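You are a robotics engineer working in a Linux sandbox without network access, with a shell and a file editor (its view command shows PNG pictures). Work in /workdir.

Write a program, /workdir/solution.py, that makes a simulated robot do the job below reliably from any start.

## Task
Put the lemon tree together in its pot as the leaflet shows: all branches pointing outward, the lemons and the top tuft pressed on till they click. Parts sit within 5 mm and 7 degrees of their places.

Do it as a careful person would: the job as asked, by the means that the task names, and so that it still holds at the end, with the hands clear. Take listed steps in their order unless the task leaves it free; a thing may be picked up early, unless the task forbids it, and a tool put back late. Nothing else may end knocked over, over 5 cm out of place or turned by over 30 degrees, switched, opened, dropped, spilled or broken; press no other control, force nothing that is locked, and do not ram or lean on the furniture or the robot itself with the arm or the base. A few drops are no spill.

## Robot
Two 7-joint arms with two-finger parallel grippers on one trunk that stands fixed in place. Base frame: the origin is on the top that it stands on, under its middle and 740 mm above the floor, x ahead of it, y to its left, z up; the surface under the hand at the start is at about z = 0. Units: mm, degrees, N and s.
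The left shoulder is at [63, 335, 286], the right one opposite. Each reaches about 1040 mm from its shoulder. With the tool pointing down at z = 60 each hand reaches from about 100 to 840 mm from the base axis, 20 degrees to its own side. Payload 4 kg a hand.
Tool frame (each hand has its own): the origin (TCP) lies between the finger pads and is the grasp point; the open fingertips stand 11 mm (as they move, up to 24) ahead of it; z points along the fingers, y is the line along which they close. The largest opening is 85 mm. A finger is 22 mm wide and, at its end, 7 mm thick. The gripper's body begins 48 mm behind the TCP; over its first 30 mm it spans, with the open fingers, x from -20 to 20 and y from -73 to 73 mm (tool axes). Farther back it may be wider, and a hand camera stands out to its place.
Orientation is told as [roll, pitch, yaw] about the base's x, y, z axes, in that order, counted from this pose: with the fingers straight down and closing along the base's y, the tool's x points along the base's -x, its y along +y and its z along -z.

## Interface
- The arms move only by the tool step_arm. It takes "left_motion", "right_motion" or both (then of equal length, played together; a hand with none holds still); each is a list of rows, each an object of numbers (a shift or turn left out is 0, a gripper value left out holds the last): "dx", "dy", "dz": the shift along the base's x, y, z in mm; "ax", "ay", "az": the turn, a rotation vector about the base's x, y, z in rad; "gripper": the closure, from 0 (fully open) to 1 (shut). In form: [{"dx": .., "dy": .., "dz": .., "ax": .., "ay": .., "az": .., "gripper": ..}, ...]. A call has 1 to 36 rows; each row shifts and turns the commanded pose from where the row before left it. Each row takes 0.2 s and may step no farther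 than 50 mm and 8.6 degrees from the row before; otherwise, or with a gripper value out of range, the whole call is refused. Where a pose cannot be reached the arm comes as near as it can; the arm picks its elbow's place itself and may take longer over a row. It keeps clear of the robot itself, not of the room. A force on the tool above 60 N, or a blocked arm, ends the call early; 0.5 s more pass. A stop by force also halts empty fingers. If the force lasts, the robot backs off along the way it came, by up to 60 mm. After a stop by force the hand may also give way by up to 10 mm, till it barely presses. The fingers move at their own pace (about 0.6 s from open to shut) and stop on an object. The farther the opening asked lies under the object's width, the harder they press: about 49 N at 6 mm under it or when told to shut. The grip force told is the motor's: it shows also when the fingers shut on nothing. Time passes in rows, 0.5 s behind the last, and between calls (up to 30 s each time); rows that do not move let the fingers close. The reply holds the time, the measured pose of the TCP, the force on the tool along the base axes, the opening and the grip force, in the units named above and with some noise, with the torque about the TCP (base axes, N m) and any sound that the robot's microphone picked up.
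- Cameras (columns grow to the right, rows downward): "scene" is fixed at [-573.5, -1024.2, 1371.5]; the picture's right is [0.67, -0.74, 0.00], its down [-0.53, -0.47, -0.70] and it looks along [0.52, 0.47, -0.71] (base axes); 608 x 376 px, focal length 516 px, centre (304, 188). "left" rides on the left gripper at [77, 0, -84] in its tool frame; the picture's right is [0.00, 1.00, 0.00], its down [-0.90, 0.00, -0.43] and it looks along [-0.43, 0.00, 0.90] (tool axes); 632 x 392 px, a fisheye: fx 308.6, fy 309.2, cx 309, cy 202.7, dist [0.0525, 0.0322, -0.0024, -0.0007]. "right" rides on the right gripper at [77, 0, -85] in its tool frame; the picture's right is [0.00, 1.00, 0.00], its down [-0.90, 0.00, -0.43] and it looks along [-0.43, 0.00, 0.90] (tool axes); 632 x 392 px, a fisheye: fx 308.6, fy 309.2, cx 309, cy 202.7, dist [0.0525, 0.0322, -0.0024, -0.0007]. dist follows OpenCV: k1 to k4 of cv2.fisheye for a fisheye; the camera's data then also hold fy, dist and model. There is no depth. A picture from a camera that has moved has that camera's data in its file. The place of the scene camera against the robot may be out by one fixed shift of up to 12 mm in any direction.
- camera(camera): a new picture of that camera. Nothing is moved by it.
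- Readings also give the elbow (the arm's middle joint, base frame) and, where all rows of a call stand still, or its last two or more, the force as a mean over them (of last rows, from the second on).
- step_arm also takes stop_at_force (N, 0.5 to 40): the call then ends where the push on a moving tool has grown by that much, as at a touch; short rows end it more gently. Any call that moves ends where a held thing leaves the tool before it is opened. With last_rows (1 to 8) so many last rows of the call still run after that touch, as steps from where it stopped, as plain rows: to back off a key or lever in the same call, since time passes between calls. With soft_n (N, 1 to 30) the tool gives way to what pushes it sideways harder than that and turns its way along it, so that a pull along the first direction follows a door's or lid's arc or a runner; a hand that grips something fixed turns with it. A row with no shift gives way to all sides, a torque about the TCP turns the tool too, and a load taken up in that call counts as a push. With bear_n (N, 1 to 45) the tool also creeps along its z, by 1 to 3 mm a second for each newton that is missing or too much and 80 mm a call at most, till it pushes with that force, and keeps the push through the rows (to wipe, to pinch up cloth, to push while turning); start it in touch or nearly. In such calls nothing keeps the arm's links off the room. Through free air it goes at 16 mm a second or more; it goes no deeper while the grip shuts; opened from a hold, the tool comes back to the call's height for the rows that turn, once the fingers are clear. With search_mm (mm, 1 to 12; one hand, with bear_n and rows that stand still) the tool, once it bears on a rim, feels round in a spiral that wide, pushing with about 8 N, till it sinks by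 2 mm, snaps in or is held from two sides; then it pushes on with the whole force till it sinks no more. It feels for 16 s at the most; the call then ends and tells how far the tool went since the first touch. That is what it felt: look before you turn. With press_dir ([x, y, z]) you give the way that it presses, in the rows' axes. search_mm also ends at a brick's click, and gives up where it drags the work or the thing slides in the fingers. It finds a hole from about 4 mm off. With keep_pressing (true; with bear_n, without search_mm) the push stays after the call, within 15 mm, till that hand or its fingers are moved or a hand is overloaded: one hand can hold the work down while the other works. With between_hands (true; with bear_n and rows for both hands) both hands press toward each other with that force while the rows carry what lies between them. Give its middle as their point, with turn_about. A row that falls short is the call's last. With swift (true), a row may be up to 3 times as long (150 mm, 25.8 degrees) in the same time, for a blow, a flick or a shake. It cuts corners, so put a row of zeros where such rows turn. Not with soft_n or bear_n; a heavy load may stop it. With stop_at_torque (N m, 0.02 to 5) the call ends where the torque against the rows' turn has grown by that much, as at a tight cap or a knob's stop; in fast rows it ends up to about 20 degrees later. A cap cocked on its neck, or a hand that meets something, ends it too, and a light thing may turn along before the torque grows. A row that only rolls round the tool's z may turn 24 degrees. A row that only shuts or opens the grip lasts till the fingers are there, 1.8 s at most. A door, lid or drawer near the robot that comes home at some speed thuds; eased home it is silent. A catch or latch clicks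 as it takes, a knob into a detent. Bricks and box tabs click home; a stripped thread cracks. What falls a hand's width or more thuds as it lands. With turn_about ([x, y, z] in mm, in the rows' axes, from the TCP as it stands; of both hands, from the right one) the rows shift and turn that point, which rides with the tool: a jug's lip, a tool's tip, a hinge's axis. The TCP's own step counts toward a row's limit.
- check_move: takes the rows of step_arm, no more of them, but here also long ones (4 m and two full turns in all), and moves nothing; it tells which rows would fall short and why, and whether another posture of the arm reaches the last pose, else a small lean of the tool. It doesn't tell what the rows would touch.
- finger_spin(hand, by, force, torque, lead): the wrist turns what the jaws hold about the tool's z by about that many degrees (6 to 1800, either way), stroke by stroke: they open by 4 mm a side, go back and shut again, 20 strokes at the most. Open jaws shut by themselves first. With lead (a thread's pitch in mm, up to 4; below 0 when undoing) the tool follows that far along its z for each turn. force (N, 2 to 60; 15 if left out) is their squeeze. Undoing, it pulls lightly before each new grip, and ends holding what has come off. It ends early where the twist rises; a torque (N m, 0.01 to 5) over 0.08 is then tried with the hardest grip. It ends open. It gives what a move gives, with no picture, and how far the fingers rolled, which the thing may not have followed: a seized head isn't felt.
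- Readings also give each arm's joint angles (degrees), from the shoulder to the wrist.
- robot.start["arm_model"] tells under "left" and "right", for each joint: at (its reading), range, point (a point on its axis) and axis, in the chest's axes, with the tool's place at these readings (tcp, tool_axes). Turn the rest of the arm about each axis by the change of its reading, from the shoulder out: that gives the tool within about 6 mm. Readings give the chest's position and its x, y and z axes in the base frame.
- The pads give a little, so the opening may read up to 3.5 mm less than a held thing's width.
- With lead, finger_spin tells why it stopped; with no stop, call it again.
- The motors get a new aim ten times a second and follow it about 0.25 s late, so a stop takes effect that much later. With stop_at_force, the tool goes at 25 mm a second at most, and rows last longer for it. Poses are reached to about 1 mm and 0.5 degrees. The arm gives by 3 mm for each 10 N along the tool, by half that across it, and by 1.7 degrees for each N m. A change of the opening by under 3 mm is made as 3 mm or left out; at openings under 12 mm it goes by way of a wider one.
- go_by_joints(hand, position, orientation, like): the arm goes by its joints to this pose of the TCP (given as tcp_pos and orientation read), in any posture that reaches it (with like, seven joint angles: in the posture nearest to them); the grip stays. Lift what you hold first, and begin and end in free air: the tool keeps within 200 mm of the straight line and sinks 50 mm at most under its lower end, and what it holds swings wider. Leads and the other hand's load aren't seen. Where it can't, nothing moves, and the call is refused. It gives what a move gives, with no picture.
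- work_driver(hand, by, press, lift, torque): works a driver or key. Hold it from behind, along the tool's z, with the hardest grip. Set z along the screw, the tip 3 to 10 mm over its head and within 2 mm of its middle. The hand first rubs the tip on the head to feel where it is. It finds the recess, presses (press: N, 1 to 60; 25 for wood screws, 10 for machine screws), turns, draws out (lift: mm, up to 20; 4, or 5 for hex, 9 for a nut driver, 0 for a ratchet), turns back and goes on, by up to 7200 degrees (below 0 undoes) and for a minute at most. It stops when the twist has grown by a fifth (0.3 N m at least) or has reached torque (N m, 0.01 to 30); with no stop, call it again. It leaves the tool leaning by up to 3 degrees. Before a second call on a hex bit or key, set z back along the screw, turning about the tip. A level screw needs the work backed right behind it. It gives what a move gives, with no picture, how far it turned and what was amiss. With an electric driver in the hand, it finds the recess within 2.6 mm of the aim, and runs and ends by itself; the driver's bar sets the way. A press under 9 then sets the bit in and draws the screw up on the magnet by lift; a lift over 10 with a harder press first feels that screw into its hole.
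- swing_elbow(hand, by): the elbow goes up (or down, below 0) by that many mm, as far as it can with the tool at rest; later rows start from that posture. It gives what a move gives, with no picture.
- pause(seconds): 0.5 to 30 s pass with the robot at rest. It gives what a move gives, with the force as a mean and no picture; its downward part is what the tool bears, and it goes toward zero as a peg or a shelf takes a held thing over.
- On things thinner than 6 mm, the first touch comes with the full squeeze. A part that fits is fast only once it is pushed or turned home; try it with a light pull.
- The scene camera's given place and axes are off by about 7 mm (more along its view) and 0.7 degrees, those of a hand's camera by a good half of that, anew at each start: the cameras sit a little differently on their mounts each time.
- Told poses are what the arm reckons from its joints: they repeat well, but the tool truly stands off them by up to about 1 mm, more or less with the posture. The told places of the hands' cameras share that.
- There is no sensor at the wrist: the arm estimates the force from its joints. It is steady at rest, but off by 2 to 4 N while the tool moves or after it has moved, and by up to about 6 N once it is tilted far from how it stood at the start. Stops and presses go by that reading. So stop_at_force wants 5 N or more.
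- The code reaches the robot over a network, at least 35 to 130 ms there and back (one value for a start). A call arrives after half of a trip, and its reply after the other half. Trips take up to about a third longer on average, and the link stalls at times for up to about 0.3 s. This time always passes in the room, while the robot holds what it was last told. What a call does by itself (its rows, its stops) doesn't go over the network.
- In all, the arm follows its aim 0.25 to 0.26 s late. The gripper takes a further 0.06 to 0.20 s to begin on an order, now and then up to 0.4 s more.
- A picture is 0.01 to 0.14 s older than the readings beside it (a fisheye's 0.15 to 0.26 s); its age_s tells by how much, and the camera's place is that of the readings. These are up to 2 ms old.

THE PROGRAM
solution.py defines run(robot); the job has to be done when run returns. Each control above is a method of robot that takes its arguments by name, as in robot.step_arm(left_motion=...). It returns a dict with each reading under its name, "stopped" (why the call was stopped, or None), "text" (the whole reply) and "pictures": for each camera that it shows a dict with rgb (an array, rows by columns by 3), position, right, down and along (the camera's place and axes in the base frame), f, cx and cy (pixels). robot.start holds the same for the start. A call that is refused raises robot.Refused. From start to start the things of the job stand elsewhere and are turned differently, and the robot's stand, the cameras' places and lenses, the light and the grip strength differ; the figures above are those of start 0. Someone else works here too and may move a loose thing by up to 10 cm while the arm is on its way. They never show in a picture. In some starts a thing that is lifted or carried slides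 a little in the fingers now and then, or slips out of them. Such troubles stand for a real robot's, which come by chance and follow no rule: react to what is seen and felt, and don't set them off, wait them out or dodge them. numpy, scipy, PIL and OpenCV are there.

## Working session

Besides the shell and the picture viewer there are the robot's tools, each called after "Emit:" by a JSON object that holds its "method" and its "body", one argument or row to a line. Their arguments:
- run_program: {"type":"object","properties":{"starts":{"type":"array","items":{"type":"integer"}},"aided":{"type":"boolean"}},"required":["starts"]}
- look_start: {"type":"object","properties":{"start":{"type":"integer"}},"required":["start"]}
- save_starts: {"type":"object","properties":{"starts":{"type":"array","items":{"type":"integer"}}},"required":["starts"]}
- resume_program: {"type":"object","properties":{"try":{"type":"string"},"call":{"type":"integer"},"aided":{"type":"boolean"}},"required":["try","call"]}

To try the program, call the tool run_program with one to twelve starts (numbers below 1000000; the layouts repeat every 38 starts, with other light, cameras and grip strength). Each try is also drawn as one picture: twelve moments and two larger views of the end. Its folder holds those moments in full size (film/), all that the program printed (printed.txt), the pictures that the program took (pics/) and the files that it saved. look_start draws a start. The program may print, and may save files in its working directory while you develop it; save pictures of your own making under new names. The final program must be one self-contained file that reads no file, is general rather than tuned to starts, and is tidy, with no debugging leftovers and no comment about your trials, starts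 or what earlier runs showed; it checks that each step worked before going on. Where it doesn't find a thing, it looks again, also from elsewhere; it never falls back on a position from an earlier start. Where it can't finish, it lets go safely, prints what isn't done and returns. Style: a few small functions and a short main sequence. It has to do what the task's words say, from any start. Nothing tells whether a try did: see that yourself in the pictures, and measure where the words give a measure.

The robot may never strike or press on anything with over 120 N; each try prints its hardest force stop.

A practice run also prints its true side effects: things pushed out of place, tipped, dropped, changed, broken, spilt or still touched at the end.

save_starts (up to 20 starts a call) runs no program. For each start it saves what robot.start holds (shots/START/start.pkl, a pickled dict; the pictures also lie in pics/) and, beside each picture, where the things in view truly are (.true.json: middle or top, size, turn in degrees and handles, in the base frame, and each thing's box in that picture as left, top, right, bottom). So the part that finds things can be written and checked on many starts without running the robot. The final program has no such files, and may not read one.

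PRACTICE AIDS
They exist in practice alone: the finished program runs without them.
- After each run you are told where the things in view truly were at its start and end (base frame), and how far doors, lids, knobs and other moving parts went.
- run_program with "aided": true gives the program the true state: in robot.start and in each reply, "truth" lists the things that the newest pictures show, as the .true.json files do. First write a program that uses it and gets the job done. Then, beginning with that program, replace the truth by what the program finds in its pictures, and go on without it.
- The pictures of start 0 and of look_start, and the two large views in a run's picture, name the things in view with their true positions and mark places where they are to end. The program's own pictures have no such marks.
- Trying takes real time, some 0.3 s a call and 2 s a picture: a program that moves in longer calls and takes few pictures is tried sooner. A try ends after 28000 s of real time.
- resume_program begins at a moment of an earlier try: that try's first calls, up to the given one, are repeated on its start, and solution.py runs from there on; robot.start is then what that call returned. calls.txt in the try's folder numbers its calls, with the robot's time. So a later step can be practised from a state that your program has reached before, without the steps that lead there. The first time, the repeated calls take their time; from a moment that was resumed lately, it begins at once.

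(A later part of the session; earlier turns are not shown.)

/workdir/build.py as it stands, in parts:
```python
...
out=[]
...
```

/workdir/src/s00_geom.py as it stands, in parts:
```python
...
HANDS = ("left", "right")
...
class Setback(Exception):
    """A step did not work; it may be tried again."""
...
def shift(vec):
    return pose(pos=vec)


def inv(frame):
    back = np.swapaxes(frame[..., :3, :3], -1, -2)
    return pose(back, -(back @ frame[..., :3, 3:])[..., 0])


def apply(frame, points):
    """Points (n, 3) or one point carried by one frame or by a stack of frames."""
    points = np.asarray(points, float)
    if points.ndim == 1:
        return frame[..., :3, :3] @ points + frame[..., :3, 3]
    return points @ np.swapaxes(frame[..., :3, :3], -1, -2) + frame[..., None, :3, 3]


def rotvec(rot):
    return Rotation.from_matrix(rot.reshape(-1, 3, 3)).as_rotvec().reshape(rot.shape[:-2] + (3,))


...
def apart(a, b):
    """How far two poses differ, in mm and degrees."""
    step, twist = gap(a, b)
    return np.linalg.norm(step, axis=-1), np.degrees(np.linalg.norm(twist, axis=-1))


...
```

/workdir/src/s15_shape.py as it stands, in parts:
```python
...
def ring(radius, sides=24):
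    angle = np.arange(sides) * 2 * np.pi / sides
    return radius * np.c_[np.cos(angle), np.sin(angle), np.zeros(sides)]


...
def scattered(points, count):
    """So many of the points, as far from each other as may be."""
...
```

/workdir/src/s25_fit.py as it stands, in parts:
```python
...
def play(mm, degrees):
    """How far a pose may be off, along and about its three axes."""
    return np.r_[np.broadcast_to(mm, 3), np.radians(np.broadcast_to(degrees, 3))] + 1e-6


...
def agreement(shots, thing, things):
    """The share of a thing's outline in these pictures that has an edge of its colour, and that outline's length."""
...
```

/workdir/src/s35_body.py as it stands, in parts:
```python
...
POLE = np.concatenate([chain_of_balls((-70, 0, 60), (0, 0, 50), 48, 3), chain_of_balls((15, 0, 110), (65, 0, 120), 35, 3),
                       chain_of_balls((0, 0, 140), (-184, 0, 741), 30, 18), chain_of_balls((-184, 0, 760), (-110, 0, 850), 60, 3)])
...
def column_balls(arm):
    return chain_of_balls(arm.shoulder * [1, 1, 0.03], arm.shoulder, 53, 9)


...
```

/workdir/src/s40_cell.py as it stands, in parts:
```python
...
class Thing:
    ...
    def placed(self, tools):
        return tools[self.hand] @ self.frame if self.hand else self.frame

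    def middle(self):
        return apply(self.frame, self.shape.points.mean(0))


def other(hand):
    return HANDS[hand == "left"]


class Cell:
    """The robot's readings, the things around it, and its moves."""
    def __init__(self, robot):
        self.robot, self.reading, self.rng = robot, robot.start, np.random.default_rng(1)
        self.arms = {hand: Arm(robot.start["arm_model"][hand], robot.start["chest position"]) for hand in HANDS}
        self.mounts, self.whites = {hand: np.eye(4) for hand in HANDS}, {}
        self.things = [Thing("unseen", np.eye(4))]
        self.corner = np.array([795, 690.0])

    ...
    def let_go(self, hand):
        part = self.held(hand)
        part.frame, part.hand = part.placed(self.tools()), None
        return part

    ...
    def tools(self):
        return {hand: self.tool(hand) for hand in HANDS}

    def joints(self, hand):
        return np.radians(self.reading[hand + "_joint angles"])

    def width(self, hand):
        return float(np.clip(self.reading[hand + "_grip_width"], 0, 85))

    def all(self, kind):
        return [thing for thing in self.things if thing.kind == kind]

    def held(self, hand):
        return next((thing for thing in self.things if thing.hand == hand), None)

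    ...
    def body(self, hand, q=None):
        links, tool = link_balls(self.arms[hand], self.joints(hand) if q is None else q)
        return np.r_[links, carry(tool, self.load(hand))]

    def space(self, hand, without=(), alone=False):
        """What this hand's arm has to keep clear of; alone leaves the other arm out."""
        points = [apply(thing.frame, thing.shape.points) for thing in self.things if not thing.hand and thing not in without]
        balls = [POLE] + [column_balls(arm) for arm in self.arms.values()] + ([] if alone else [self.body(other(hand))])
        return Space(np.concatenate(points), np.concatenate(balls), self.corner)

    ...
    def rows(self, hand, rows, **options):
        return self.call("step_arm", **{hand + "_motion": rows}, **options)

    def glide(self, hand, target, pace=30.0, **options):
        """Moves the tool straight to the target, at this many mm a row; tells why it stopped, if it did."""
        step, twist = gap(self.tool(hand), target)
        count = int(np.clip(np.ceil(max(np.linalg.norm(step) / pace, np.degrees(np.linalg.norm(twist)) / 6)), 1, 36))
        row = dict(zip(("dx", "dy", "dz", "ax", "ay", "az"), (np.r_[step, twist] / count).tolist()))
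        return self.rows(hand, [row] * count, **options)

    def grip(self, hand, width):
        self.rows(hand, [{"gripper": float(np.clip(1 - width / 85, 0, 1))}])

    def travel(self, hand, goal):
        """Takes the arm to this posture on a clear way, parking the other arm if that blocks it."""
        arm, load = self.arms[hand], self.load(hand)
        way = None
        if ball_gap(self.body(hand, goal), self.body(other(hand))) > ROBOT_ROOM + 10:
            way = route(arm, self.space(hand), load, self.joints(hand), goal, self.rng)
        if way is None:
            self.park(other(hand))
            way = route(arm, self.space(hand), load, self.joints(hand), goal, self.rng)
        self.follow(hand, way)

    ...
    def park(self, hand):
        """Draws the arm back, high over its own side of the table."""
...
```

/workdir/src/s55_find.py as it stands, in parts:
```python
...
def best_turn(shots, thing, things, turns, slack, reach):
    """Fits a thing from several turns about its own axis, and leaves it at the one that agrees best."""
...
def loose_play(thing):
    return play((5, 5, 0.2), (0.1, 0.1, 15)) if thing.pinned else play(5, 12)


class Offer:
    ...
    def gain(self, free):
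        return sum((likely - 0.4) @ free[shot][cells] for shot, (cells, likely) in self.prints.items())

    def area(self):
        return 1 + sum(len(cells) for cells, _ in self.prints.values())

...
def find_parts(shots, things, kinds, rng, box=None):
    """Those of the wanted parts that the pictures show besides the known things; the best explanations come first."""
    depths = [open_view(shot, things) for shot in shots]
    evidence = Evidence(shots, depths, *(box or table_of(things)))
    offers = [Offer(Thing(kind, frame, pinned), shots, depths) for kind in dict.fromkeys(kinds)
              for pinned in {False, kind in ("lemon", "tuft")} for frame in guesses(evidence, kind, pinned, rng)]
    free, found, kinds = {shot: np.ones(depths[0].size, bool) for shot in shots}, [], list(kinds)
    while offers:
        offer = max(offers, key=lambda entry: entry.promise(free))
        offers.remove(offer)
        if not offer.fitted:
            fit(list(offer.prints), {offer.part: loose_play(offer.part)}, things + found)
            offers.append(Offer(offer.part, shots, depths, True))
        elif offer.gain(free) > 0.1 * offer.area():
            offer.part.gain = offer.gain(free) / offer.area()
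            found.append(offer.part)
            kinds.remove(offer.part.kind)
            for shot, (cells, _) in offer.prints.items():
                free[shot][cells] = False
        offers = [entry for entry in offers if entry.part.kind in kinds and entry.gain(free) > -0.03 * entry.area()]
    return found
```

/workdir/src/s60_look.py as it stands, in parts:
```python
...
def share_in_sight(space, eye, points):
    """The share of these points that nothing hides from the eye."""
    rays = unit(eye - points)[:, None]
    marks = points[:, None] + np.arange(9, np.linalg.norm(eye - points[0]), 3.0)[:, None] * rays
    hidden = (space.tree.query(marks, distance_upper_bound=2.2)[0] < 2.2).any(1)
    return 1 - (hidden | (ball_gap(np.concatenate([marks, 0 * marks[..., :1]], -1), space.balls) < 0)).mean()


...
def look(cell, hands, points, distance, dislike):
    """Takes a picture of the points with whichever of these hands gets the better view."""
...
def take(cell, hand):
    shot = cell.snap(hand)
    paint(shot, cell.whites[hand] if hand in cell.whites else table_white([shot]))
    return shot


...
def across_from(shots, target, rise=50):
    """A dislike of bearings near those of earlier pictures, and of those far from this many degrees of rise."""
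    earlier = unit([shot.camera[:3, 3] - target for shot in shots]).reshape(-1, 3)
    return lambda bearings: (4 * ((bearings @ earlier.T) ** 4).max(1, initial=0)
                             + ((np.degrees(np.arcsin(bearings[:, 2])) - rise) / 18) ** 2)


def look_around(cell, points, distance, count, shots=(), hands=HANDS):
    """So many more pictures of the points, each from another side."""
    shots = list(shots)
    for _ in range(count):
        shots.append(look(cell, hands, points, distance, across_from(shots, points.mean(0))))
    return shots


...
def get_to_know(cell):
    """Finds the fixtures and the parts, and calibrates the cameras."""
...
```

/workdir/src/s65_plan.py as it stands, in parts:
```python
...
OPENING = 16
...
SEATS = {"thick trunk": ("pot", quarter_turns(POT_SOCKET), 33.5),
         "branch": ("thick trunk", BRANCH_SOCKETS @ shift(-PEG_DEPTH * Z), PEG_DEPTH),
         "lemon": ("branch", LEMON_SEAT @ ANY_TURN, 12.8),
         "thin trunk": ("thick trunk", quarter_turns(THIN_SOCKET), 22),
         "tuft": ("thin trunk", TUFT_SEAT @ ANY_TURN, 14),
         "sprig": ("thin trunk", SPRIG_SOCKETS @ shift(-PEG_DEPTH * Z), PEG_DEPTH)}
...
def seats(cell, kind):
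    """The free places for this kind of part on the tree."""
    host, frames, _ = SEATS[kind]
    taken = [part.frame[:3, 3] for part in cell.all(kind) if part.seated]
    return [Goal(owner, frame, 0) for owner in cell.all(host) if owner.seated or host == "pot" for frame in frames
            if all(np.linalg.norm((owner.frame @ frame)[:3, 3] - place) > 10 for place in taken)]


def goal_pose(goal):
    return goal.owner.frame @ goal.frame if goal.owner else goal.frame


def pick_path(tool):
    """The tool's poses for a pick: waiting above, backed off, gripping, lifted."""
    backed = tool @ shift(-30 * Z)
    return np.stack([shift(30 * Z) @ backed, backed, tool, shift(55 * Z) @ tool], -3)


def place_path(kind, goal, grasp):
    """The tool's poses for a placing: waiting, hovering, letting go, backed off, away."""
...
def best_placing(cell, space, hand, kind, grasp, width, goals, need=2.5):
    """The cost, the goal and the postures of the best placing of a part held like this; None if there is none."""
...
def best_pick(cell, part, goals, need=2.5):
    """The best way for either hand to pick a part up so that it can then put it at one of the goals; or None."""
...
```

```bash
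cd /workdir && cat src/s60_look.py src/s65_plan.py; cat exp/devlog.py; cat build.py; cat t11.py
```

```text
from s55_find import *


# ---------------------------------------------------------------- going to look

def share_in_sight(space, eye, points):
    """The share of these points that nothing hides from the eye."""
    rays = unit(eye - points)[:, None]
    marks = points[:, None] + np.arange(9, np.linalg.norm(eye - points[0]), 3.0)[:, None] * rays
    hidden = (space.tree.query(marks, distance_upper_bound=2.2)[0] < 2.2).any(1)
    return 1 - (hidden | (ball_gap(np.concatenate([marks, 0 * marks[..., :1]], -1), space.balls) < 0)).mean()


def share_in_frame(cameras, points):
    """For each camera pose, the share of the points that lie in the picture above the fingers."""
    local = apply(inv(cameras), points)
    across, down = np.degrees(np.arctan2(local[..., :2], local[..., 2:])).transpose(2, 0, 1)
    return ((abs(across) < 47) & (down > -30) & (down < np.where(abs(across) < 15, 25, 7))).mean(-1)


def viewpoint(cell, hand, points, distance, dislike, alone=False):
    """A posture from which the hand's camera sees the points, and its cost. dislike rates the camera's bearings."""
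    arm, target, count = cell.arms[hand], np.mean(points, 0), 4000
    bearings = unit(cell.rng.normal(size=(count, 3)))
    bearings[:, 2] = abs(bearings[:, 2])
    stretch = cell.rng.uniform(0, 1, count) ** 2
    places = target + (distance * (1 + 0.7 * stretch))[:, None] * bearings
    cameras = frame_from(-bearings, cell.rng.normal(size=(count, 3)), places) @ turn(X, -6)
    cost = dislike(bearings) + 2.5 * stretch + 6 * (1 - share_in_frame(cameras, points))
    order = np.argsort(cost)[:1200]
    tools, places, cost = cameras[order] @ inv(CAMERA), places[order], cost[order]
    total = cost + posture_costs(arm, tools, cell.joints(hand))[1].min(1)
    space, load, best = cell.space(hand, alone=alone), cell.load(hand), (None, np.inf)
    order = np.argsort(total)[:min(400, np.isfinite(total).sum())]
    for i in order[space.gap(carry(tools[order], load), 16) > 15]:
        if total[i] >= best[1]:
            break
        hidden = 8 * (1 - share_in_sight(space, places[i], points))
        found = total[i] + hidden < best[1] and clear_posture(arm, space, tools[i, None], cell.joints(hand))
        if found and cost[i] + hidden + found[1] < best[1]:
            best = found[0][0], cost[i] + hidden + found[1]
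    return best


def look(cell, hands, points, distance, dislike):
    """Takes a picture of the points with whichever of these hands gets the better view."""
    choices = [(*viewpoint(cell, hand, points, distance, dislike, not cell.held(other(hand))), hand) for hand in hands]
    q, _, hand = min(choices, key=lambda choice: choice[1])
    if q is None:
        raise Setback("no place to look from")
    if not cell.held(hand) and cell.width(hand) < 80:
        cell.grip(hand, 85)
    cell.travel(hand, q)
    return take(cell, hand)


def take(cell, hand):
    shot = cell.snap(hand)
    paint(shot, cell.whites[hand] if hand in cell.whites else table_white([shot]))
    return shot


def near_to(bearing, degrees):
    """A dislike that grows as bearings leave this one."""
    return lambda bearings: (np.degrees(np.arccos(np.clip(bearings @ unit(bearing), -1, 1))) / degrees) ** 2


def across_from(shots, target, rise=50):
    """A dislike of bearings near those of earlier pictures, and of those far from this many degrees of rise."""
    earlier = unit([shot.camera[:3, 3] - target for shot in shots]).reshape(-1, 3)
    return lambda bearings: (4 * ((bearings @ earlier.T) ** 4).max(1, initial=0)
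                             + ((np.degrees(np.arcsin(bearings[:, 2])) - rise) / 18) ** 2)


def look_around(cell, points, distance, count, shots=(), hands=HANDS):
    """So many more pictures of the points, each from another side."""
    shots = list(shots)
    for _ in range(count):
        shots.append(look(cell, hands, points, distance, across_from(shots, points.mean(0))))
    return shots


def survey(cell):
    """Pictures of the whole table from above; the leaflet is found first, as it tells where the table stands."""
    shots = [look(cell, ["left"], np.array([[650, y - 170, 170.0], [650, y + 170, 170]]), 340, near_to((-1, -lean, 1), 10))
             for y, lean in ((230, 0), (430, 0.3))]
    leaflet = find_leaflet(shots)
    cell.corner[1] = leaflet.frame[1, 3] + 620
    for row, aside in enumerate((200, -40, -280, -520, -750)):
        y = leaflet.frame[1, 3] + aside
        for x, lean in ((560, -0.3), (350, 0), (130, 0.3))[::-1 if row % 2 else 1]:
            target = np.array([[x + 150 * lean, y * 0.93, 150.0]])
            shots.append(look(cell, ["left" if y > 0 else "right"], target, 250, near_to((lean, -y / 2500, 1), 10)))
    cell.whites = {hand: table_white([shot for shot in shots if shot.hand == hand]) for hand in HANDS}
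    for shot in shots:
        paint(shot, cell.whites[shot.hand])
    return shots, leaflet


def calibrate(cell, shots):
    """Finds how the cameras really sit on the hands, from the things that stand at known heights."""
    fixed = [thing for thing in cell.things if thing.kind in ("pot", "rack") or thing.pinned]
    for reach in (6, 3):
        fit(shots, dict.fromkeys(fixed, play((4, 4, 0), (0, 0, 4))), cell.things, reach, mount=play((3, 3, 5), 0.3))


def unseen_kinds(cell):
    return [kind for kind, count in KIT.items() for _ in range(count - len(cell.all(kind)))]


def get_to_know(cell):
    """Finds the fixtures and the parts, and calibrates the cameras."""
    shots, leaflet = survey(cell)
    things = [leaflet] + find_racks(shots, [leaflet])
    things.append(find_pot(shots, things))
    things += find_parts(shots, things, ["lemon"] * 4, cell.rng)
    cell.things += things
    socket = apply(things[3].frame @ POT_SOCKET, [[0, 0, 70.0]])
    for hand in HANDS:
        shots += look_around(cell, socket, 150, 3, hands=[hand])
    cell.things = things
    calibrate(cell, shots)
    for _ in range(2):
        if unseen_kinds(cell):
            cell.things += find_parts(shots, cell.things, unseen_kinds(cell), cell.rng)
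    return shots
from s60_look import *


# ---------------------------------------------------------------- planning a grasp and a placing

# Where a part may be held: middle, axis, width and cost.
HOLDS = {"thick trunk": [((0, 0, 66.5), Z, 47.5, 0), ((0, 0, 26), Z, 20, 0.5)],
         "thin trunk": [((0, 0, 54.7), Z, 41.6, 0), ((0, 0, 80), Z, 12.2, 1), ((0, 0, 14), Z, 15.3, 1)],
         "branch": [((x, 0, 34), X, 11.2, abs(x - 24) / 20) for x in (16, 24, 34, 44)],
         "sprig": [((14, 0, 41.1), (0.88, 0, 0.47), 10.1, 0.4), ((21, 0, 44.2), (0.93, 0, 0.37), 10.1, 0),
                   ((29, 0, 47.1), (0.95, 0, 0.32), 10.1, 0.3)],
         "lemon": [((0, 0, 29), Z, 44.6, 0)],
         "tuft": [((0, 0, 16), Z, 15.8, 0)]}
OPENING = 16
PEG_DEPTH = 22
ANY_TURN = turn(Z, np.arange(0, 360, 30))
# What takes a part, the part's frames there, and how deep it goes in.
SEATS = {"thick trunk": ("pot", quarter_turns(POT_SOCKET), 33.5),
         "branch": ("thick trunk", BRANCH_SOCKETS @ shift(-PEG_DEPTH * Z), PEG_DEPTH),
         "lemon": ("branch", LEMON_SEAT @ ANY_TURN, 12.8),
         "thin trunk": ("thick trunk", quarter_turns(THIN_SOCKET), 22),
         "tuft": ("thin trunk", TUFT_SEAT @ ANY_TURN, 14),
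         "sprig": ("thin trunk", SPRIG_SOCKETS @ shift(-PEG_DEPTH * Z), PEG_DEPTH)}
HOVER = 11
Goal = collections.namedtuple("Goal", "owner frame cost")
Pick = collections.namedtuple("Pick", "cost part hand grasp width posture")


@functools.cache
def grasps(kind):
    """Tool poses in a part's frame that hold it and touch it nowhere else, with their widths and costs."""
    surface, angles, rows = cKDTree(SHAPES[kind].points), np.arange(0, 360, 15), []
    roll, pitch = (v.ravel() for v in np.meshgrid(angles, angles))
    for (middle, axis, width, cost), (bite, shallow) in itertools.product(HOLDS[kind], ((15, 0), (8, 1))):
        frames = frame_from(axis, Y, middle) @ turn(Z, roll) @ turn(Y, pitch) @ shift((bite - finger_tip(width)) * Z)
        good = np.ones(len(frames), bool)
        for opening, back, need in ((3, 0, -0.5), (OPENING, 0, 3), (OPENING, 14, 3), (OPENING, 28, 3)):
            balls = carry(frames[good] @ shift(-back * Z), hand_balls(width + opening))
            good[good] = (surface.query(balls[..., :3], distance_upper_bound=25)[0] - balls[..., 3]).min(-1) > need
        skew = np.sin(np.radians(roll)) ** 2 * (kind in ("branch", "sprig"))
        rows.append((frames[good], np.full(good.sum(), width), (cost + shallow + 1.5 * skew)[good]))
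    return [np.concatenate(column) for column in zip(*rows)]


def seats(cell, kind):
    """The free places for this kind of part on the tree."""
    host, frames, _ = SEATS[kind]
    taken = [part.frame[:3, 3] for part in cell.all(kind) if part.seated]
    return [Goal(owner, frame, 0) for owner in cell.all(host) if owner.seated or host == "pot" for frame in frames
            if all(np.linalg.norm((owner.frame @ frame)[:3, 3] - place) > 10 for place in taken)]


def goal_pose(goal):
    return goal.owner.frame @ goal.frame if goal.owner else goal.frame


def pick_path(tool):
    """The tool's poses for a pick: waiting above, backed off, gripping, lifted."""
    backed = tool @ shift(-30 * Z)
    return np.stack([shift(30 * Z) @ backed, backed, tool, shift(55 * Z) @ tool], -3)


def place_path(kind, goal, grasp):
    """The tool's poses for a placing: waiting, hovering, letting go, backed off, away."""
    frame = goal_pose(goal)
    if goal.owner:
        hover = frame @ shift((SEATS[kind][2] + HOVER) * Z)
        waiting = hover @ shift((28, 0, 12) if kind == "sprig" else (0, 0, 30))
    else:
        hover, waiting = shift(20 * Z) @ frame, shift(55 * Z) @ frame
    backed = frame @ grasp @ shift(-30 * Z)
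    away = shift(15 * Z) @ backed @ shift(-25 * Z)
    return np.stack([waiting @ grasp, hover @ grasp, frame @ grasp, backed, away], -3)


def path_gap(space, path, width):
    """The least gap around the opened hand along a path."""
    halves = pose(path[1:, :3, :3], (path[1:, :3, 3] + path[:-1, :3, 3]) / 2)
    return space.gap(carry(np.r_[path, halves], hand_balls(width + OPENING)), 10).min()


def crowding(gaps, need=2.5):
    return np.where(gaps > need, 12 / np.maximum(gaps, 1) - 1.2, np.inf)


def rough_costs(cell, hand, tools):
    """What the best posture for each tool pose costs, with a dislike of a hand that lies flat."""
    flat = np.maximum(0, tools[:, 2, 2] + 1) ** 2 * 4
    return np.concatenate([posture_costs(cell.arms[hand], part)[1].min(1) for part in np.array_split(tools, len(tools) // 1000 + 1)]) + flat


def best_placing(cell, space, hand, kind, grasp, width, goals, need=2.5):
    """The cost, the goal and the postures of the best placing of a part held like this; None if there is none."""
    tools = np.array([goal_pose(goal) for goal in goals]) @ grasp
    rough, best = rough_costs(cell, hand, tools) + [goal.cost for goal in goals], None
    for i in np.argsort(rough)[:min(12, np.isfinite(rough).sum())]:
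        if best and best[0] <= rough[i]:
            break
        path = place_path(kind, goals[i], grasp)
        cost = rough[i] + crowding(path_gap(space, path, width), need)
        found = cost < (best[0] if best else np.inf) and clear_posture(cell.arms[hand], space, path, cell.joints(hand))
        if found:
            best = cost, goals[i], found[0][0]
    return best


def best_pick(cell, part, goals, need=2.5):
    """The best way for either hand to pick a part up so that it can then put it at one of the goals; or None."""
    frames, widths, costs = grasps(part.kind)
    space, tools, best = cell.space("left", [part], alone=True), part.frame @ frames, None
    costs = np.where(tools[:, 2, 2] < 0.1, costs, np.inf)
    for width in np.unique(widths):
        rows = np.isfinite(costs) & (widths == width)
        costs[rows] += crowding(space.gap(carry(tools[rows], hand_balls(width + OPENING)), 10), need)
    usable = np.flatnonzero(np.isfinite(costs))
    if not len(usable):
        return None
    targets, choices = np.array([goal_pose(goal) for goal in goals]), []
    for hand in HANDS:
        picking = costs[usable] + rough_costs(cell, hand, tools[usable])
        order = np.argsort(picking)[:min(np.isfinite(picking).sum(), max(60, 6000 // len(goals)))]
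        if len(order):
            placing = rough_costs(cell, hand, (targets @ frames[usable[order], None]).reshape(-1, 4, 4))
            placing = (placing.reshape(len(order), -1) + [goal.cost for goal in goals]).min(1)
            choices += [(a + b, a, usable[i], hand) for a, b, i in zip(picking[order], placing, order) if np.isfinite(b)]
    for bound, cost, i, hand in sorted(choices)[:150]:
        if best and best.cost <= bound + 0.3:
            break
        path = pick_path(tools[i])
        found = path_gap(space, path, widths[i]) > need and clear_posture(cell.arms[hand], space, path, cell.joints(hand))
        placing = found and best_placing(cell, space, hand, part.kind, frames[i], widths[i], goals, need)
        if placing and (not best or cost + placing[0] < best.cost):
            best = Pick(cost + placing[0], part, hand, frames[i], widths[i], found[0][0])
    return best
# ---- development wrapper: logs every call and shot
import pickle, time, traceback, os
np.set_printoptions(precision=2, suppress=True, linewidth=170)
def _pack(r):
    r = dict(r)
    if r.get('pictures'):
        r['pictures'] = {k: dict(p, rgb=cv2.imencode('.png', np.asarray(p['rgb']))[1]) for k, p in r['pictures'].items()}
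    return r
class Logged:
    def __init__(s, robot):
        s._r, s.start, s.Refused, s.n = robot, robot.start, robot.Refused, 0
        s.f = open('log.pkl', 'wb'); pickle.dump(('start', {}, _pack(robot.start)), s.f); s.truth = robot.start.get('truth'); s.w0 = time.time(); s.wait = 0
    def __getattr__(s, name):
        def call(**kw):
            s.n += 1; w = time.time()
            try: r = getattr(s._r, name)(**kw)
            except s.Refused as e:
                pickle.dump((name, kw, str(e)), s.f); s.f.flush(); print('REFUSED', s.n, name, e); raise
            s.wait += time.time() - w
            pickle.dump((name, kw, _pack(r)), s.f); s.f.flush()
            if r.get('truth'): s.truth = r['truth']
            return r
        return call
_snap = Cell.snap
def _logged_snap(cell, hand):
    shot = _snap(cell, hand); shot.n = cell.robot.n
    with open('shots.pkl', 'ab') as f:
        pickle.dump(dict(n=shot.n, hand=hand, tools=shot.tools, widths={h: cell.width(h) for h in HANDS}, mounts=dict(cell.mounts), truth=cell.robot.truth,
                         things=[(t.kind, t.frame, t.hand, t.seated) for t in cell.things], joints={h: cell.joints(h) for h in HANDS}), f)
    return shot
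Cell.snap = _logged_snap
def note(cell, *a):
    with open('notes.txt', 'a') as f: print(f"[{cell.robot.n} t={cell.reading['t']:.0f} real={time.time()-cell.robot.w0:.0f} cpu={time.process_time():.0f}]", *a, file=f)
"""build.py [extra files...]: concatenates src/s*.py (+ extras) to solution.py"""
import sys,glob,re
files=sorted(glob.glob('/workdir/src/s*.py'))+sys.argv[1:]
out=[]
for f in files:
    t=open(f).read()
    t=re.sub(r'^from s\d\d_\w+ import \*\n','',t,flags=re.M)
    out.append(t.strip('\n')+'\n')
open('/workdir/solution.py','w').write('\n\n'.join(out))
from t5 import *
import s65_plan as P, sim
from s65_plan import *
for kind in KIT:
    t0=time.process_time(); print(kind,len(grasps(kind)[0]),round(time.process_time()-t0,1),end='; ')
print()
for k in map(int,sys.argv[1:]):
    cell=Cell(sim.Fake(k,P)); cell.things=[Thing(*r) for r in pickle.load(open(f'tmp/det{k}.pkl','rb'))]; cell.corner[1]=cell.things[0].frame[1,3]+620
    out=[]; t0=time.process_time()
    for kind,n in KIT.items():
        for _ in range(n):
            goals=seats(cell,kind); loose=[p for p in cell.all(kind) if not p.seated]
            picks=[best_pick(cell,p,goals) for p in loose]; ok=[p for p in picks if p]
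            if ok:
                b=min(ok,key=lambda p:p.cost); g=best_placing(cell,cell.space('left',[b.part],True),b.hand,kind,b.grasp,b.width,goals)[1]; part=b.part
                tilt=lambda T:round(np.degrees(np.arccos(-T[2,2])))
                out.append(f'{kind[:4]} {b.hand[0]}{b.cost:.0f}/{tilt(part.frame@b.grasp)}/{tilt(goal_pose(g)@b.grasp)}')
            else: part,g=loose[0],goals[0]; out.append(f'{kind[:4]} NONE{part.middle().round()}')
            part.frame,part.seated=goal_pose(g),True
    print(k,round(time.process_time()-t0),'s',', '.join(out))
```

```bash
cd /workdir && cat dv.py t5.py t6.py sim.py t2.py showlog.py; ls exp runs tmp; cat exp/e3.py
```

```text
import pickle, numpy as np, cv2, sys
sys.path.insert(0,'/workdir/src')
np.set_printoptions(precision=2,suppress=True,linewidth=170)
def grid(ims,cols,out='/workdir/v/a.png',labels=None):
    h=max(i.shape[0] for i in ims);w=max(i.shape[1] for i in ims)
    W=np.zeros((h*((len(ims)+cols-1)//cols),w*cols,3),np.uint8)
    for k,i in enumerate(ims):
        i=np.ascontiguousarray(i if i.ndim==3 else np.dstack([i]*3)).astype(np.uint8)
        cv2.putText(i,str(labels[k] if labels is not None else k),(3,14),0,.5,(255,0,0),1)
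        W[h*(k//cols):h*(k//cols)+i.shape[0],w*(k%cols):w*(k%cols)+i.shape[1]]=i
    cv2.imwrite(out,W[...,::-1])
def crop(rgb,c=(309,203),r=(100,100),sc=2):
    M=np.array([[1/sc,0,c[0]-r[0]],[0,1/sc,c[1]-r[1]]],float)
    return cv2.warpAffine(rgb,M,(int(2*r[0]*sc),int(2*r[1]*sc)),flags=cv2.INTER_CUBIC|cv2.WARP_INVERSE_MAP)
def rectify(shot,T,x,y,sc=5,grid_=10,camera=None):
    """picture drawn on the plane z=0 of frame T; x,y ranges; y up"""
    from s00_geom import apply
    xs=np.arange(x[0],x[1],1/sc); ys=np.arange(y[1],y[0],-1/sc)
    P=np.stack(np.broadcast_arrays(xs[None],ys[:,None],0),-1)
    px,_=shot.project(P@T[:3,:3].T+T[:3,3],camera)
    im=cv2.remap(shot.rgb,px.astype(np.float32),None,cv2.INTER_CUBIC)
    im=np.clip(255*(np.clip(im,0,255)/255)**.75,0,255).astype(np.uint8)
    if grid_:
        o=im.copy()
        for gx in np.arange(np.ceil(x[0]/grid_)*grid_,x[1],grid_):
            u=int(round((gx-x[0])*sc)); cv2.line(o,(u,0),(u,im.shape[0]),(0,255,255),1); cv2.putText(im,str(int(gx)),(u-8,im.shape[0]-4),0,.35,(255,0,0))
        for gy in np.arange(np.ceil(y[0]/grid_)*grid_,y[1],grid_):
            v=int(round((y[1]-gy)*sc)); cv2.line(o,(0,v),(im.shape[1],v),(0,255,255),1); cv2.putText(im,str(int(gy)),(2,v+4),0,.35,(255,0,0))
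        im=(im*.75+o*.25).astype(np.uint8)
    return im
def load(run,mounts=None):
    from s20_view import Shot
    import glob
    S=pickle.load(open(glob.glob(f'/workdir/runs/{run:03d}_*/shots.pkl')[0],'rb'))
    mounts=mounts or {h:np.eye(4) for h in ('left','right')}
    out=[]
    for s in S:
        o=Shot(s['pic'],s['hand'],s['tools'],s['width'],mounts); o.tag=s['tag']; o.truth=s.get('truth'); out.append(o)
    return out
def loadpic(path,mounts):
    import json
    from s20_view import Shot
    p=json.load(open(path+'.json')); p['rgb']=cv2.imread(path+'.png')[...,::-1].copy()
    return Shot(p,'left' if 'left' in path else 'right',{},{},mounts)

def unpickle_all(p):
    out=[]
    with open(p,'rb') as f:
        while True:
            try: out.append(pickle.load(f))
            except (EOFError,pickle.UnpicklingError): return out
def rundir(run,start):
    return f'/workdir/runs/{run:03d}_start{start}'
def unpack(r):
    if isinstance(r,dict) and r.get('pictures'):
        r=dict(r,pictures={k:dict(p,rgb=cv2.imdecode(p['rgb'],1)) for k,p in r['pictures'].items()})
    return r
def shots_of(run,start,mounts=None):
    from s20_view import Shot
    from s35_body import robot_balls,Arm
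    log=unpickle_all(rundir(run,start)+'/log.pkl'); out=[]
    arms={h:Arm(log[0][2]['arm_model'][h],log[0][2]['chest position']) for h in ('left','right')}
    mounts=mounts or {h:np.eye(4) for h in ('left','right')}
    for s in unpickle_all(rundir(run,start)+'/shots.pkl'):
        body=robot_balls(arms,{h:(s['joints'][h],s.get('widths',{}).get(h,85)) for h in arms})
        o=Shot(unpack(log[s['n']][2])['pictures'][s['hand']],s['hand'],s['tools'],body,mounts); o.info=s; out.append(o)
    return out
def truth_of(shots):
    T={}
    for s in shots:
        for t in s.info['truth'] or []: T[(t['name'],tuple(t['centre']))]=t
    return list(T.values())
from dv import *
from s55_find import *
import time
STARTS=[1,2,3,4,6,7,9,11,13,15,18,19]
NAME={'painted pot':'pot','long branch':'branch','blossom sprig':'sprig','imitation lemon':'lemon','leaf tuft':'tuft','lemon board':'rack','sprig board':'rack'}
def centre(t):
    P=t.shape.points; return apply(t.frame,(P.min(0)+P.max(0))/2)
def compare(things,truth,lim=7):
    out=[]
    for t in truth:
        k=NAME.get(t['name'],t['name']); c=[x for x in things if x.kind==k]
        if k=='rack': continue
        if not c: out.append(f'MISSING {k} {t["centre"]}'); continue
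        x=min(c,key=lambda x:np.linalg.norm(centre(x)-t['centre'])); d=centre(x)-t['centre']; tilt=np.degrees(np.arccos(np.clip(x.frame[2,2],-1,1)))
        if np.linalg.norm(d)>30: out.append(f'MISSING {k} {t["centre"][:2]}')
        elif np.linalg.norm(d)>lim+3*(k=='tuft') or abs(tilt-t['tilt'])>6: out.append(f'{k} {t["centre"]} d={d.round()} tilt {tilt:.0f}/{t["tilt"]} gain {getattr(x,"gain",0):.2f}')
    return out
def overlay(shot,things,sc=1):
    im=cv2.resize(np.clip(255*(shot.rgb/255)**.8,0,255).astype(np.uint8),None,fx=sc,fy=sc,interpolation=cv2.INTER_CUBIC); depth=depth_map(shot,things)
    for t in things:
        if not len(t.shape.edges): continue
        P,N,L,C=outline(shot,t.shape,t.placed(shot.tools),shot.camera,depth)
        for u,k in zip((shot.project(P)[0]+.5)*sc-.5,C):
            cv2.circle(im,tuple(np.round(u*16).astype(int)),8,[(0,255,255),(255,0,255),(0,0,255),(0,0,255),0,(255,255,0)][k],-1,cv2.LINE_AA,4)
    return im
def detect(S,n=12):
    for h in HANDS:
        w=table_white([s for s in S[:n] if s.hand==h])
        for s in S:
            if s.hand==h: paint(s,w)
    S=S[:n]; T=[time.process_time()]
    things=[find_leaflet(S)]; things+=find_racks(S,things); T.append(time.process_time())
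    things.append(find_pot(S,things)); T.append(time.process_time())
    rng=np.random.default_rng(0)
    things+=find_parts(S,things,['lemon']*4,rng); T.append(time.process_time())
    fit(S,{t:play((5,5,0),(0,0,5)) for t in things[1:]},things,4,mount=play(3,.3))
    things+=find_parts(S,things,[k for k,n in KIT.items() if k!='lemon' for _ in range(n)],rng); T.append(time.process_time())
    miss=[k for k,n in KIT.items() for _ in range(n-sum(t.kind==k for t in things))]
    if miss: things+=find_parts(S,things,miss,rng)
    T.append(time.process_time())
    for t in things[4:]: t.gain=agreement(S,t,things)[0]
    return things,np.diff(T)
if __name__=='__main__':
    for k in map(int,sys.argv[1:]):
        S=shots_of(5,k); things,T=detect(S)
        print(k,'leaflet',things[0].frame[1,3],'time',T,'n',len(things)-4,[f'{t.kind[:3]}{t.gain:.2f}' for t in things[4:] if t.gain<.82],*compare(things,truth_of(S)),sep='  ')
        pickle.dump([(t.kind,t.frame,t.pinned) for t in things],open(f'tmp/det{k}.pkl','wb'))
    grid([overlay(S[i],things,1.4) for i in (0,5,8,10)],2)
from t5 import *
def from_truth(t):
    k=NAME.get(t['name'],t['name']); c=np.array(t['centre'],float); P=SHAPES[k].points; m=(P.min(0)+P.max(0))/2
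    if 'trunk' in k: F=shift(c)@turn(Z,t['yaw']-90)@turn(Y,t['tilt'])@shift(-m)
    elif k=='tuft': F=shift([c[0],c[1],30])
    else: F=shift(c)@turn(Z,t['yaw'])@turn(Y,t['tilt'])@shift(-m)
    return Thing(k,F)
def base(k):
    S=shots_of(5,k)
    for h in HANDS:
        w=table_white([s for s in S[:12] if s.hand==h])
        for s in S:
            if s.hand==h: paint(s,w); s.white=w
    V=S[:12]; things=[find_leaflet(V)]; things+=find_racks(V,things); things.append(find_pot(V,things))
    truth=truth_of(S)
    for t in truth:
        if 'lemon'==NAME.get(t['name']): l=Thing('lemon',shift([*t['centre'][:2],30])); l.pinned=True; things.append(l)
    free={t:play((5,5,0),(0,0,5)) for t in things[1:]}
    fit(S,free,things,8,mount=play(5,.5)); fit(S,free,things,3,mount=play(5,.5))
    return S,things,truth
if __name__=='__main__':
    data={c:[] for c in range(7)}
    for k in STARTS:
        S,things,truth=base(k); M=S[0].mounts
        print(k,things[0].frame[1,3],[np.r_[M[h][:3,3],np.degrees(rotvec(M[h][:3,:3]))].round(2) for h in HANDS],[round(agreement(S,t,things)[0],2) for t in things[1:5]])
        parts=[from_truth(t) for t in truth if NAME.get(t['name'],t['name']) in KIT and 'lemon' not in t['name']]
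        things+=parts
        for p in parts: fit(S,{p:play(3,8)},things,4); p.ok=agreement(S,p,things)[0]
        print('    ',[(p.kind[:5],round(p.ok,2)) for p in parts])
        pickle.dump((M,[(t.kind,t.frame,getattr(t,'ok',1)) for t in things]),open(f'tmp/gt{k}.pkl','wb'))
"""dev: kinematic stand-in for the robot, to try planners offline"""
import pickle, numpy as np
class Refused(Exception): pass
class Fake:
    Refused=Refused
    def __init__(s,k,mod):
        import json,glob
        s.m=mod; s.start=pickle.load(open(f'/workdir/shots/{k}/start.pkl','rb'))
        T={}
        for f in glob.glob(f'/workdir/shots/{k}/pics/*.true.json'):
            for t in json.load(open(f))['things']: T[(t['name'],tuple(t['centre']))]=t
        s.start['truth']=list(T.values()); s.r=dict(s.start); s.r['pictures']={}
        s.arms={h:mod.Arm(s.start['arm_model'][h],s.start['chest position']) for h in mod.HANDS}
    def set(s,h,q):
        m=s.m; T=s.arms[h].chain(q)[2]; s.r=dict(s.r)
        s.r[h+'_joint angles']=np.degrees(q).tolist(); s.r[h+'_tcp_pos']=T[:3,3].tolist()
        s.r[h+'_orientation']=m.Rotation.from_matrix(T[:3,:3]@m.DOWN).as_euler('xyz',degrees=True).tolist()
    def go_by_joints(s,hand,position,orientation,like):
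        dq=np.abs(np.array(like)-s.r[hand+'_joint angles']).max()
        s.set(hand,np.radians(like)); s.r['t']+=.6+dq/18.5; return s.r
    def pause(s,seconds): s.r=dict(s.r); s.r['t']+=seconds+.5; return s.r
    def camera(s,camera): return dict(pictures={camera:s.start['pictures'][camera]},truth=s.start['truth'])
import sys,os; sys.path.insert(0,'/workdir')
import solution as S, sim
for k in map(int,sys.argv[1:]):
    if os.path.exists('shots.pkl'): os.remove('shots.pkl')
    S.run(sim.Fake(k,S))
import pickle,sys
import numpy as np
np.set_printoptions(precision=0,suppress=True,linewidth=170)
f=open(sys.argv[1],'rb')
while 1:
    try: s=pickle.load(f)
    except EOFError: break
    print(s['n'],s['hand'],s['tools'][s['hand']][:3,3],np.degrees(s['joints'][s['hand']]))
exp:
common.py
devlog.py
e1.py
e2.py
e3.py

runs:
002_start0
003_start0
004_start0
005_start1
005_start11
005_start13
005_start15
005_start18
005_start19
005_start2
005_start3
005_start4
005_start6
005_start7
005_start9

tmp:
colours.npy
det1.pkl
det11.pkl
det13.pkl
det15.pkl
det18.pkl
det19.pkl
det2.pkl
det3.pkl
det4.pkl
det6.pkl
det7.pkl
det9.pkl
gt1.pkl
gt11.pkl
gt13.pkl
gt15.pkl
gt18.pkl
gt19.pkl
gt2.pkl
gt3.pkl
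gt4.pkl
gt6.pkl
gt7.pkl
gt9.pkl
log.pkl
shots.pkl
def run(robot):
    cell = Cell(Logged(robot))
    print(time.time())
    shots = survey(cell); note(cell, 'survey')
    pot = [t for t in robot.start['truth'] if 'pot' in t['name']] or [t for t in cell.robot.truth if 'pot' in t['name']]
    for s in pickle_all('shots.pkl'):
        pot += [t for t in s['truth'] if 'pot' in t['name']]
    c = np.array(pot[0]['centre'], float); c[2] = 74.5
    for hand in HANDS:
        for az in (0, 120, 240):
            try: look(cell, [hand], c[None] + [0, 0, 75], 165, near_to(apply(turn(Z, az + 60 * (hand == 'left')), (0.6, 0, 1)), 14))
            except Setback as e: note(cell, hand, az, e)
    note(cell, 'done')
def pickle_all(p):
    out = []
    with open(p, 'rb') as f:
        while True:
            try: out.append(pickle.load(f))
            except EOFError: return out
```

View /workdir/start0/pics/000_scene.png

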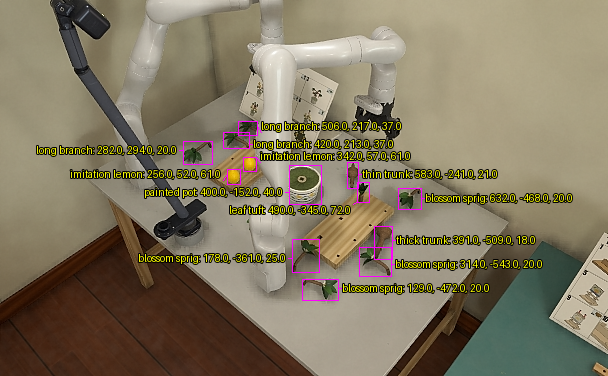

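```bash
cd /workdir && python3 - <<'E'
import re
def sub(path, a, b, n=1):
    t=open(path).read(); assert a in t, (path, a); open(path,'w').write(t.replace(a,b,n))
# reserved room for a holder's coming moves
sub('src/s40_cell.py', "self.mounts, self.whites = {hand: np.eye(4) for hand in HANDS}, {}",
    "self.mounts, self.whites, self.ahead = {hand: np.eye(4) for hand in HANDS}, {}, {hand: [] for hand in HANDS}")
sub('src/s40_cell.py', '''    def space(self, hand, without=(), alone=False):
        """What this hand's arm has to keep clear of; alone leaves the other arm out."""
        points = [apply(thing.frame, thing.shape.points) for thing in self.things if not thing.hand and thing not in without]
        balls = [POLE] + [column_balls(arm) for arm in self.arms.values()] + ([] if alone else [self.body(other(hand))])
''','''    def space(self, hand, without=(), alone=False, later=()):
        """What this hand's arm has to keep clear of: with the other arm as it is and will later be, or alone."""
        points = [apply(thing.frame, thing.shape.points) for thing in self.things if not thing.hand and thing not in without]
        balls = [POLE] + [column_balls(arm) for arm in self.arms.values()]
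        balls += [] if alone else [self.body(other(hand), q) for q in (None, *later)]
''')
sub('src/s40_cell.py', "        if way is None:\n            self.park(other(hand))", "        if way is None and not self.held(other(hand)):\n            self.park(other(hand))")
sub('src/s60_look.py', '''    space, load, best = cell.space(hand, alone=alone), cell.load(hand), (None, np.inf)
''','''    space, scene = cell.space(hand, alone=alone, later=cell.ahead[other(hand)]), cell.space(hand, alone=alone)
    load, best = cell.load(hand), (None, np.inf)
''')
sub('src/s60_look.py', "share_in_sight(space, places[i], points))", "share_in_sight(scene, places[i], points))")
sub('src/s65_plan.py', "best = cost, goals[i], found[0][0]", "best = cost, goals[i], found[0]")
sub('src/s55_find.py', "            offer.part.gain = offer.gain(free) / offer.area()\n", "")
sub('t11.py', "np.arccos(-T[2,2])", "np.arccos(np.clip(-T[2,2],-1,1))")
E
cat > src/s70_act.py <<'E'
from s65_plan import *


# ---------------------------------------------------------------- picking a part up

SURE = 0.66


def marks(thing):
    return apply(thing.frame, scattered(thing.shape.points, 8))


def measure(cell, part, shots):
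    """Fits a loose part to these pictures, of which the last has to show it there."""
    fit(shots, {part: loose_play(part)}, cell.things)
    if "trunk" in part.kind:
        best_turn(shots, part, cell.things, range(0, 90, 15), play(1, 6), 3)
    if agreement(shots[-1:], part, cell.things)[0] < SURE:
        part.lost = True
        raise Setback(f"the {part.kind} is not where it was")


def pick_up(cell, pick, shots):
    part, hand = pick.part, pick.hand
    cell.grip(hand, pick.width + OPENING)
    cell.travel(hand, pick.posture)
    measure(cell, part, shots + [take(cell, hand)])
    _, backed, gripping, lifted = pick_path(part.frame @ pick.grasp)
    cell.glide(hand, backed)
    if cell.glide(hand, gripping, 5, stop_at_force=10):
        raise Setback(f"the hand met something beside the {part.kind}")
    cell.grip(hand, 0)
    if not -4.5 < cell.width(hand) - pick.width < 2.5:
        raise Setback(f"the fingers missed the {part.kind}")
    part.frame, part.hand, part.pinned = inv(cell.tool(hand)) @ part.frame, hand, False
    if cell.glide(hand, lifted, 5, stop_at_force=25):
        raise Setback(f"the {part.kind} is caught")
    fit([take(cell, hand)], {part: play(1.5, 4)}, cell.things, shake=[play(0.1, 0.03)])


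# ---------------------------------------------------------------- putting a part in its place

def aim(cell, hand, goal):
    """Brings the held part right over its seat, by what both hands see."""
    part, helper = cell.held(hand), other(hand)
    rim = goal_pose(goal) @ shift((SEATS[part.kind][2] if "trunk" not in part.kind and part.kind not in ("lemon", "tuft") else 0) * Z)
    points = apply(rim, np.r_[ring(9, 3) + 4 * Z, ring(9, 3) + 16 * Z])
    shots = [take(cell, hand)]
    for count in range(5):
        if count < 2:
            shots.append(look(cell, [helper], points, 140, across_from(shots[1:], points.mean(0), 30)))
        else:
            shots += [take(cell, hand), take(cell, helper)]
        shake = [play(0.1, 0.03) if shot.hand == hand else play(1, 0.15) for shot in shots]
        fit(shots, {part: play(1.5, 3), goal.owner: play(1.5, 2)}, cell.things, 4, shake)
        hover = place_path(part.kind, goal, inv(part.frame))[1]
        mm, degrees = apart(hover @ part.frame, part.placed(cell.tools()))
        if count > 1 and mm < 0.5 and degrees < 1:
            break
        if count:
            cell.glide(hand, hover, 4)
    return shots
E
cat > exp/devlog.py <<'E'
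# ---- development wrapper: logs every call and shot
import pickle, time, traceback, os, builtins, resource
np.set_printoptions(precision=2, suppress=True, linewidth=170)
def _pack(r):
    r = dict(r)
    if r.get('pictures'):
        r['pictures'] = {k: dict(p, rgb=cv2.imencode('.png', np.asarray(p['rgb']))[1]) for k, p in r['pictures'].items()}
    return r
DEV = {}
class Logged:
    def __init__(s, robot):
        s._r, s.start, s.Refused, s.n, s.t = robot, robot.start, robot.Refused, 0, 0
        s.f = open('log.pkl', 'wb'); pickle.dump(('start', {}, _pack(robot.start)), s.f); s.truth = robot.start.get('truth'); s.w0 = time.time(); s.wait = 0
        DEV['robot'] = s
    def __getattr__(s, name):
        def call(**kw):
            s.n += 1; w = time.time()
            try: r = getattr(s._r, name)(**kw)
            except s.Refused as e:
                pickle.dump((name, kw, str(e)), s.f); s.f.flush(); note('REFUSED', name, e); raise
            s.wait += time.time() - w; s.t = r.get('t', s.t)
            pickle.dump((name, kw, _pack(r)), s.f); s.f.flush()
            if r.get('truth'): s.truth = r['truth']
            if r.get('stopped'): note('  stopped', name, r['stopped'])
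            return r
        return call
def _state(things): return [(t.kind, t.frame, t.hand, t.seated) for t in things]
_snap = Cell.snap
def _logged_snap(cell, hand):
    DEV['cell'] = cell
    shot = _snap(cell, hand); shot.n = cell.robot.n
    with open('shots.pkl', 'ab') as f:
        pickle.dump(dict(n=shot.n, hand=hand, tools=shot.tools, widths={h: cell.width(h) for h in HANDS}, mounts=dict(cell.mounts), truth=cell.robot.truth, whites=dict(cell.whites),
                         things=_state(cell.things), joints={h: cell.joints(h) for h in HANDS}), f)
    return shot
Cell.snap = _logged_snap
def note(*a):
    r = DEV['robot']
    with open('notes.txt', 'a') as f: builtins.print(f"[{r.n} t={r.t:.0f} r={time.time()-r.w0:.0f} c={time.process_time():.0f}]", *a, file=f)
_fit = fit
def fit(shots, free, things, *a, **k):
    import sys
    caller = sys._getframe(1).f_code.co_name
    members = [t for g in free for t in (g if isinstance(g, tuple) else (g,))]
    before = _state(members); _fit(shots, free, things, *a, **k)
    if caller not in ('find_parts', 'best_turn'):
        DEV['fits'] = DEV.get('fits', -1) + 1
        with open('fits.pkl', 'ab') as f:
            pickle.dump(dict(caller=caller, shots=[s.n for s in shots], before=before, after=_state(members), others=_state([t for t in things if t not in members]), mounts=dict(shots[0].mounts)), f)
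        note(f"  fit{DEV['fits']} {caller}", *[f"{t.kind} {apart(b[1], t.frame)[0]:.1f}mm {apart(b[1], t.frame)[1]:.1f}d ag=" + '/'.join(f'{agreement([s], t, things)[0]:.2f}' for s in shots[-3:]) for b, t in list(zip(before, members))[:2]])
E
cat > exp/e4.py <<'E'
def descend(cell, hand, goal, limit):
    part = cell.held(hand); axis = goal_pose(goal)[:3, 2]; seat = goal_pose(goal)
    f0 = np.array(cell.reading[hand + '_contact_force'])
    for k in range(26):
        here = part.placed(cell.tools()); off = apply(inv(seat), here[:3, 3]); f = np.array(cell.reading[hand + '_contact_force']) - f0
        heard = [l for l in cell.reading['text'].split('\n') if 'sound' in l.lower() or 'click' in l.lower() or 'hear' in l.lower()]
        note('    off', off, 'ang', round(float(apart(seat, here)[1]), 1), 'F', f, 'w', cell.width(hand), heard)
        if f[2] > limit or off[2] < -9 or (any('click' in l for l in heard) and f[2] > 6): break
        step = 8 if k == 0 else 3 if f[2] < 5 else 1.5
        cell.rows(hand, [dict(zip(('dx', 'dy', 'dz'), (-axis * step / 2).tolist()))] * 2 + [{}] * 2, stop_at_force=20)
    return off

def one(cell, kind):
    goals = seats(cell, kind)
    picks = [p for p in (best_pick(cell, part, goals) for part in cell.all(kind) if not part.seated and not part.lost) if p]
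    if not picks: raise Setback('no plan for ' + kind)
    part = min(picks, key=lambda p: p.cost).part
    note('==', kind, part.middle())
    shots = look_around(cell, marks(part), 175, 2)
    measure(cell, part, shots)
    pick = best_pick(cell, part, goals)
    if not pick: raise Setback('no plan now')
    hand = pick.hand; note('pick', hand, round(pick.cost, 1), pick.width, 'tool z', (part.frame @ pick.grasp)[:3, 2])
    pick_up(cell, pick, shots); note('held', cell.width(hand), cell.reading[hand + '_contact_force'])
    _, goal, postures = best_placing(cell, cell.space(hand, alone=True), hand, kind, inv(part.frame), pick.width, goals, 0.5)
    cell.travel(hand, postures[0]); cell.ahead[hand] = list(postures[1:])
    note('tool z', cell.tool(hand)[:3, 2])
    cell.glide(hand, place_path(kind, goal, inv(part.frame))[1], 5, stop_at_force=8)
    aim(cell, hand, goal)
    descend(cell, hand, goal, 30 if kind in ('lemon', 'tuft') else 9)
    take(cell, other(hand))
    note('joints', np.degrees(cell.joints(hand) - postures[2]).round())
    cell.let_go(hand); part.seated = True
    cell.grip(hand, pick.width + OPENING)
    tool = cell.tool(hand)
    cell.glide(hand, tool @ shift(-30 * Z), 5, stop_at_force=10); cell.glide(hand, shift(15 * Z) @ tool @ shift(-55 * Z), 10); cell.ahead[hand] = []
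    shots = [take(cell, hand), take(cell, other(hand))]
    fit(shots, {part: play(2, 3), goal.owner: play(1.5, 2)}, cell.things, 4)
    rel = inv(goal_pose(goal)) @ part.frame
    note('seat', rel[:3, 3], np.degrees(rotvec(rel[:3, :3])), [(t['name'], t['centre'], t['yaw'], t['tilt']) for t in cell.robot.truth or [] if np.hypot(*(np.array(t['centre']) - part.middle())[:2]) < 30])

def run(robot):
    cell = Cell(Logged(robot))
    try:
        get_to_know(cell); note('known', len(cell.things), resource.getrusage(resource.RUSAGE_SELF).ru_maxrss // 1000, 'MB')
        for kind in ['thick trunk', 'branch', 'branch', 'lemon', 'lemon', 'thin trunk', 'tuft', 'sprig']:
            try: one(cell, kind)
            except Setback as e:
                note('SETBACK', e)
                if any(cell.held(h) for h in HANDS): break
    except Exception:
        note(traceback.format_exc()); print('crashed')
E
python3 build.py exp/devlog.py exp/e4.py && python3 -c "import solution" && echo ok
```

```text
ok
```

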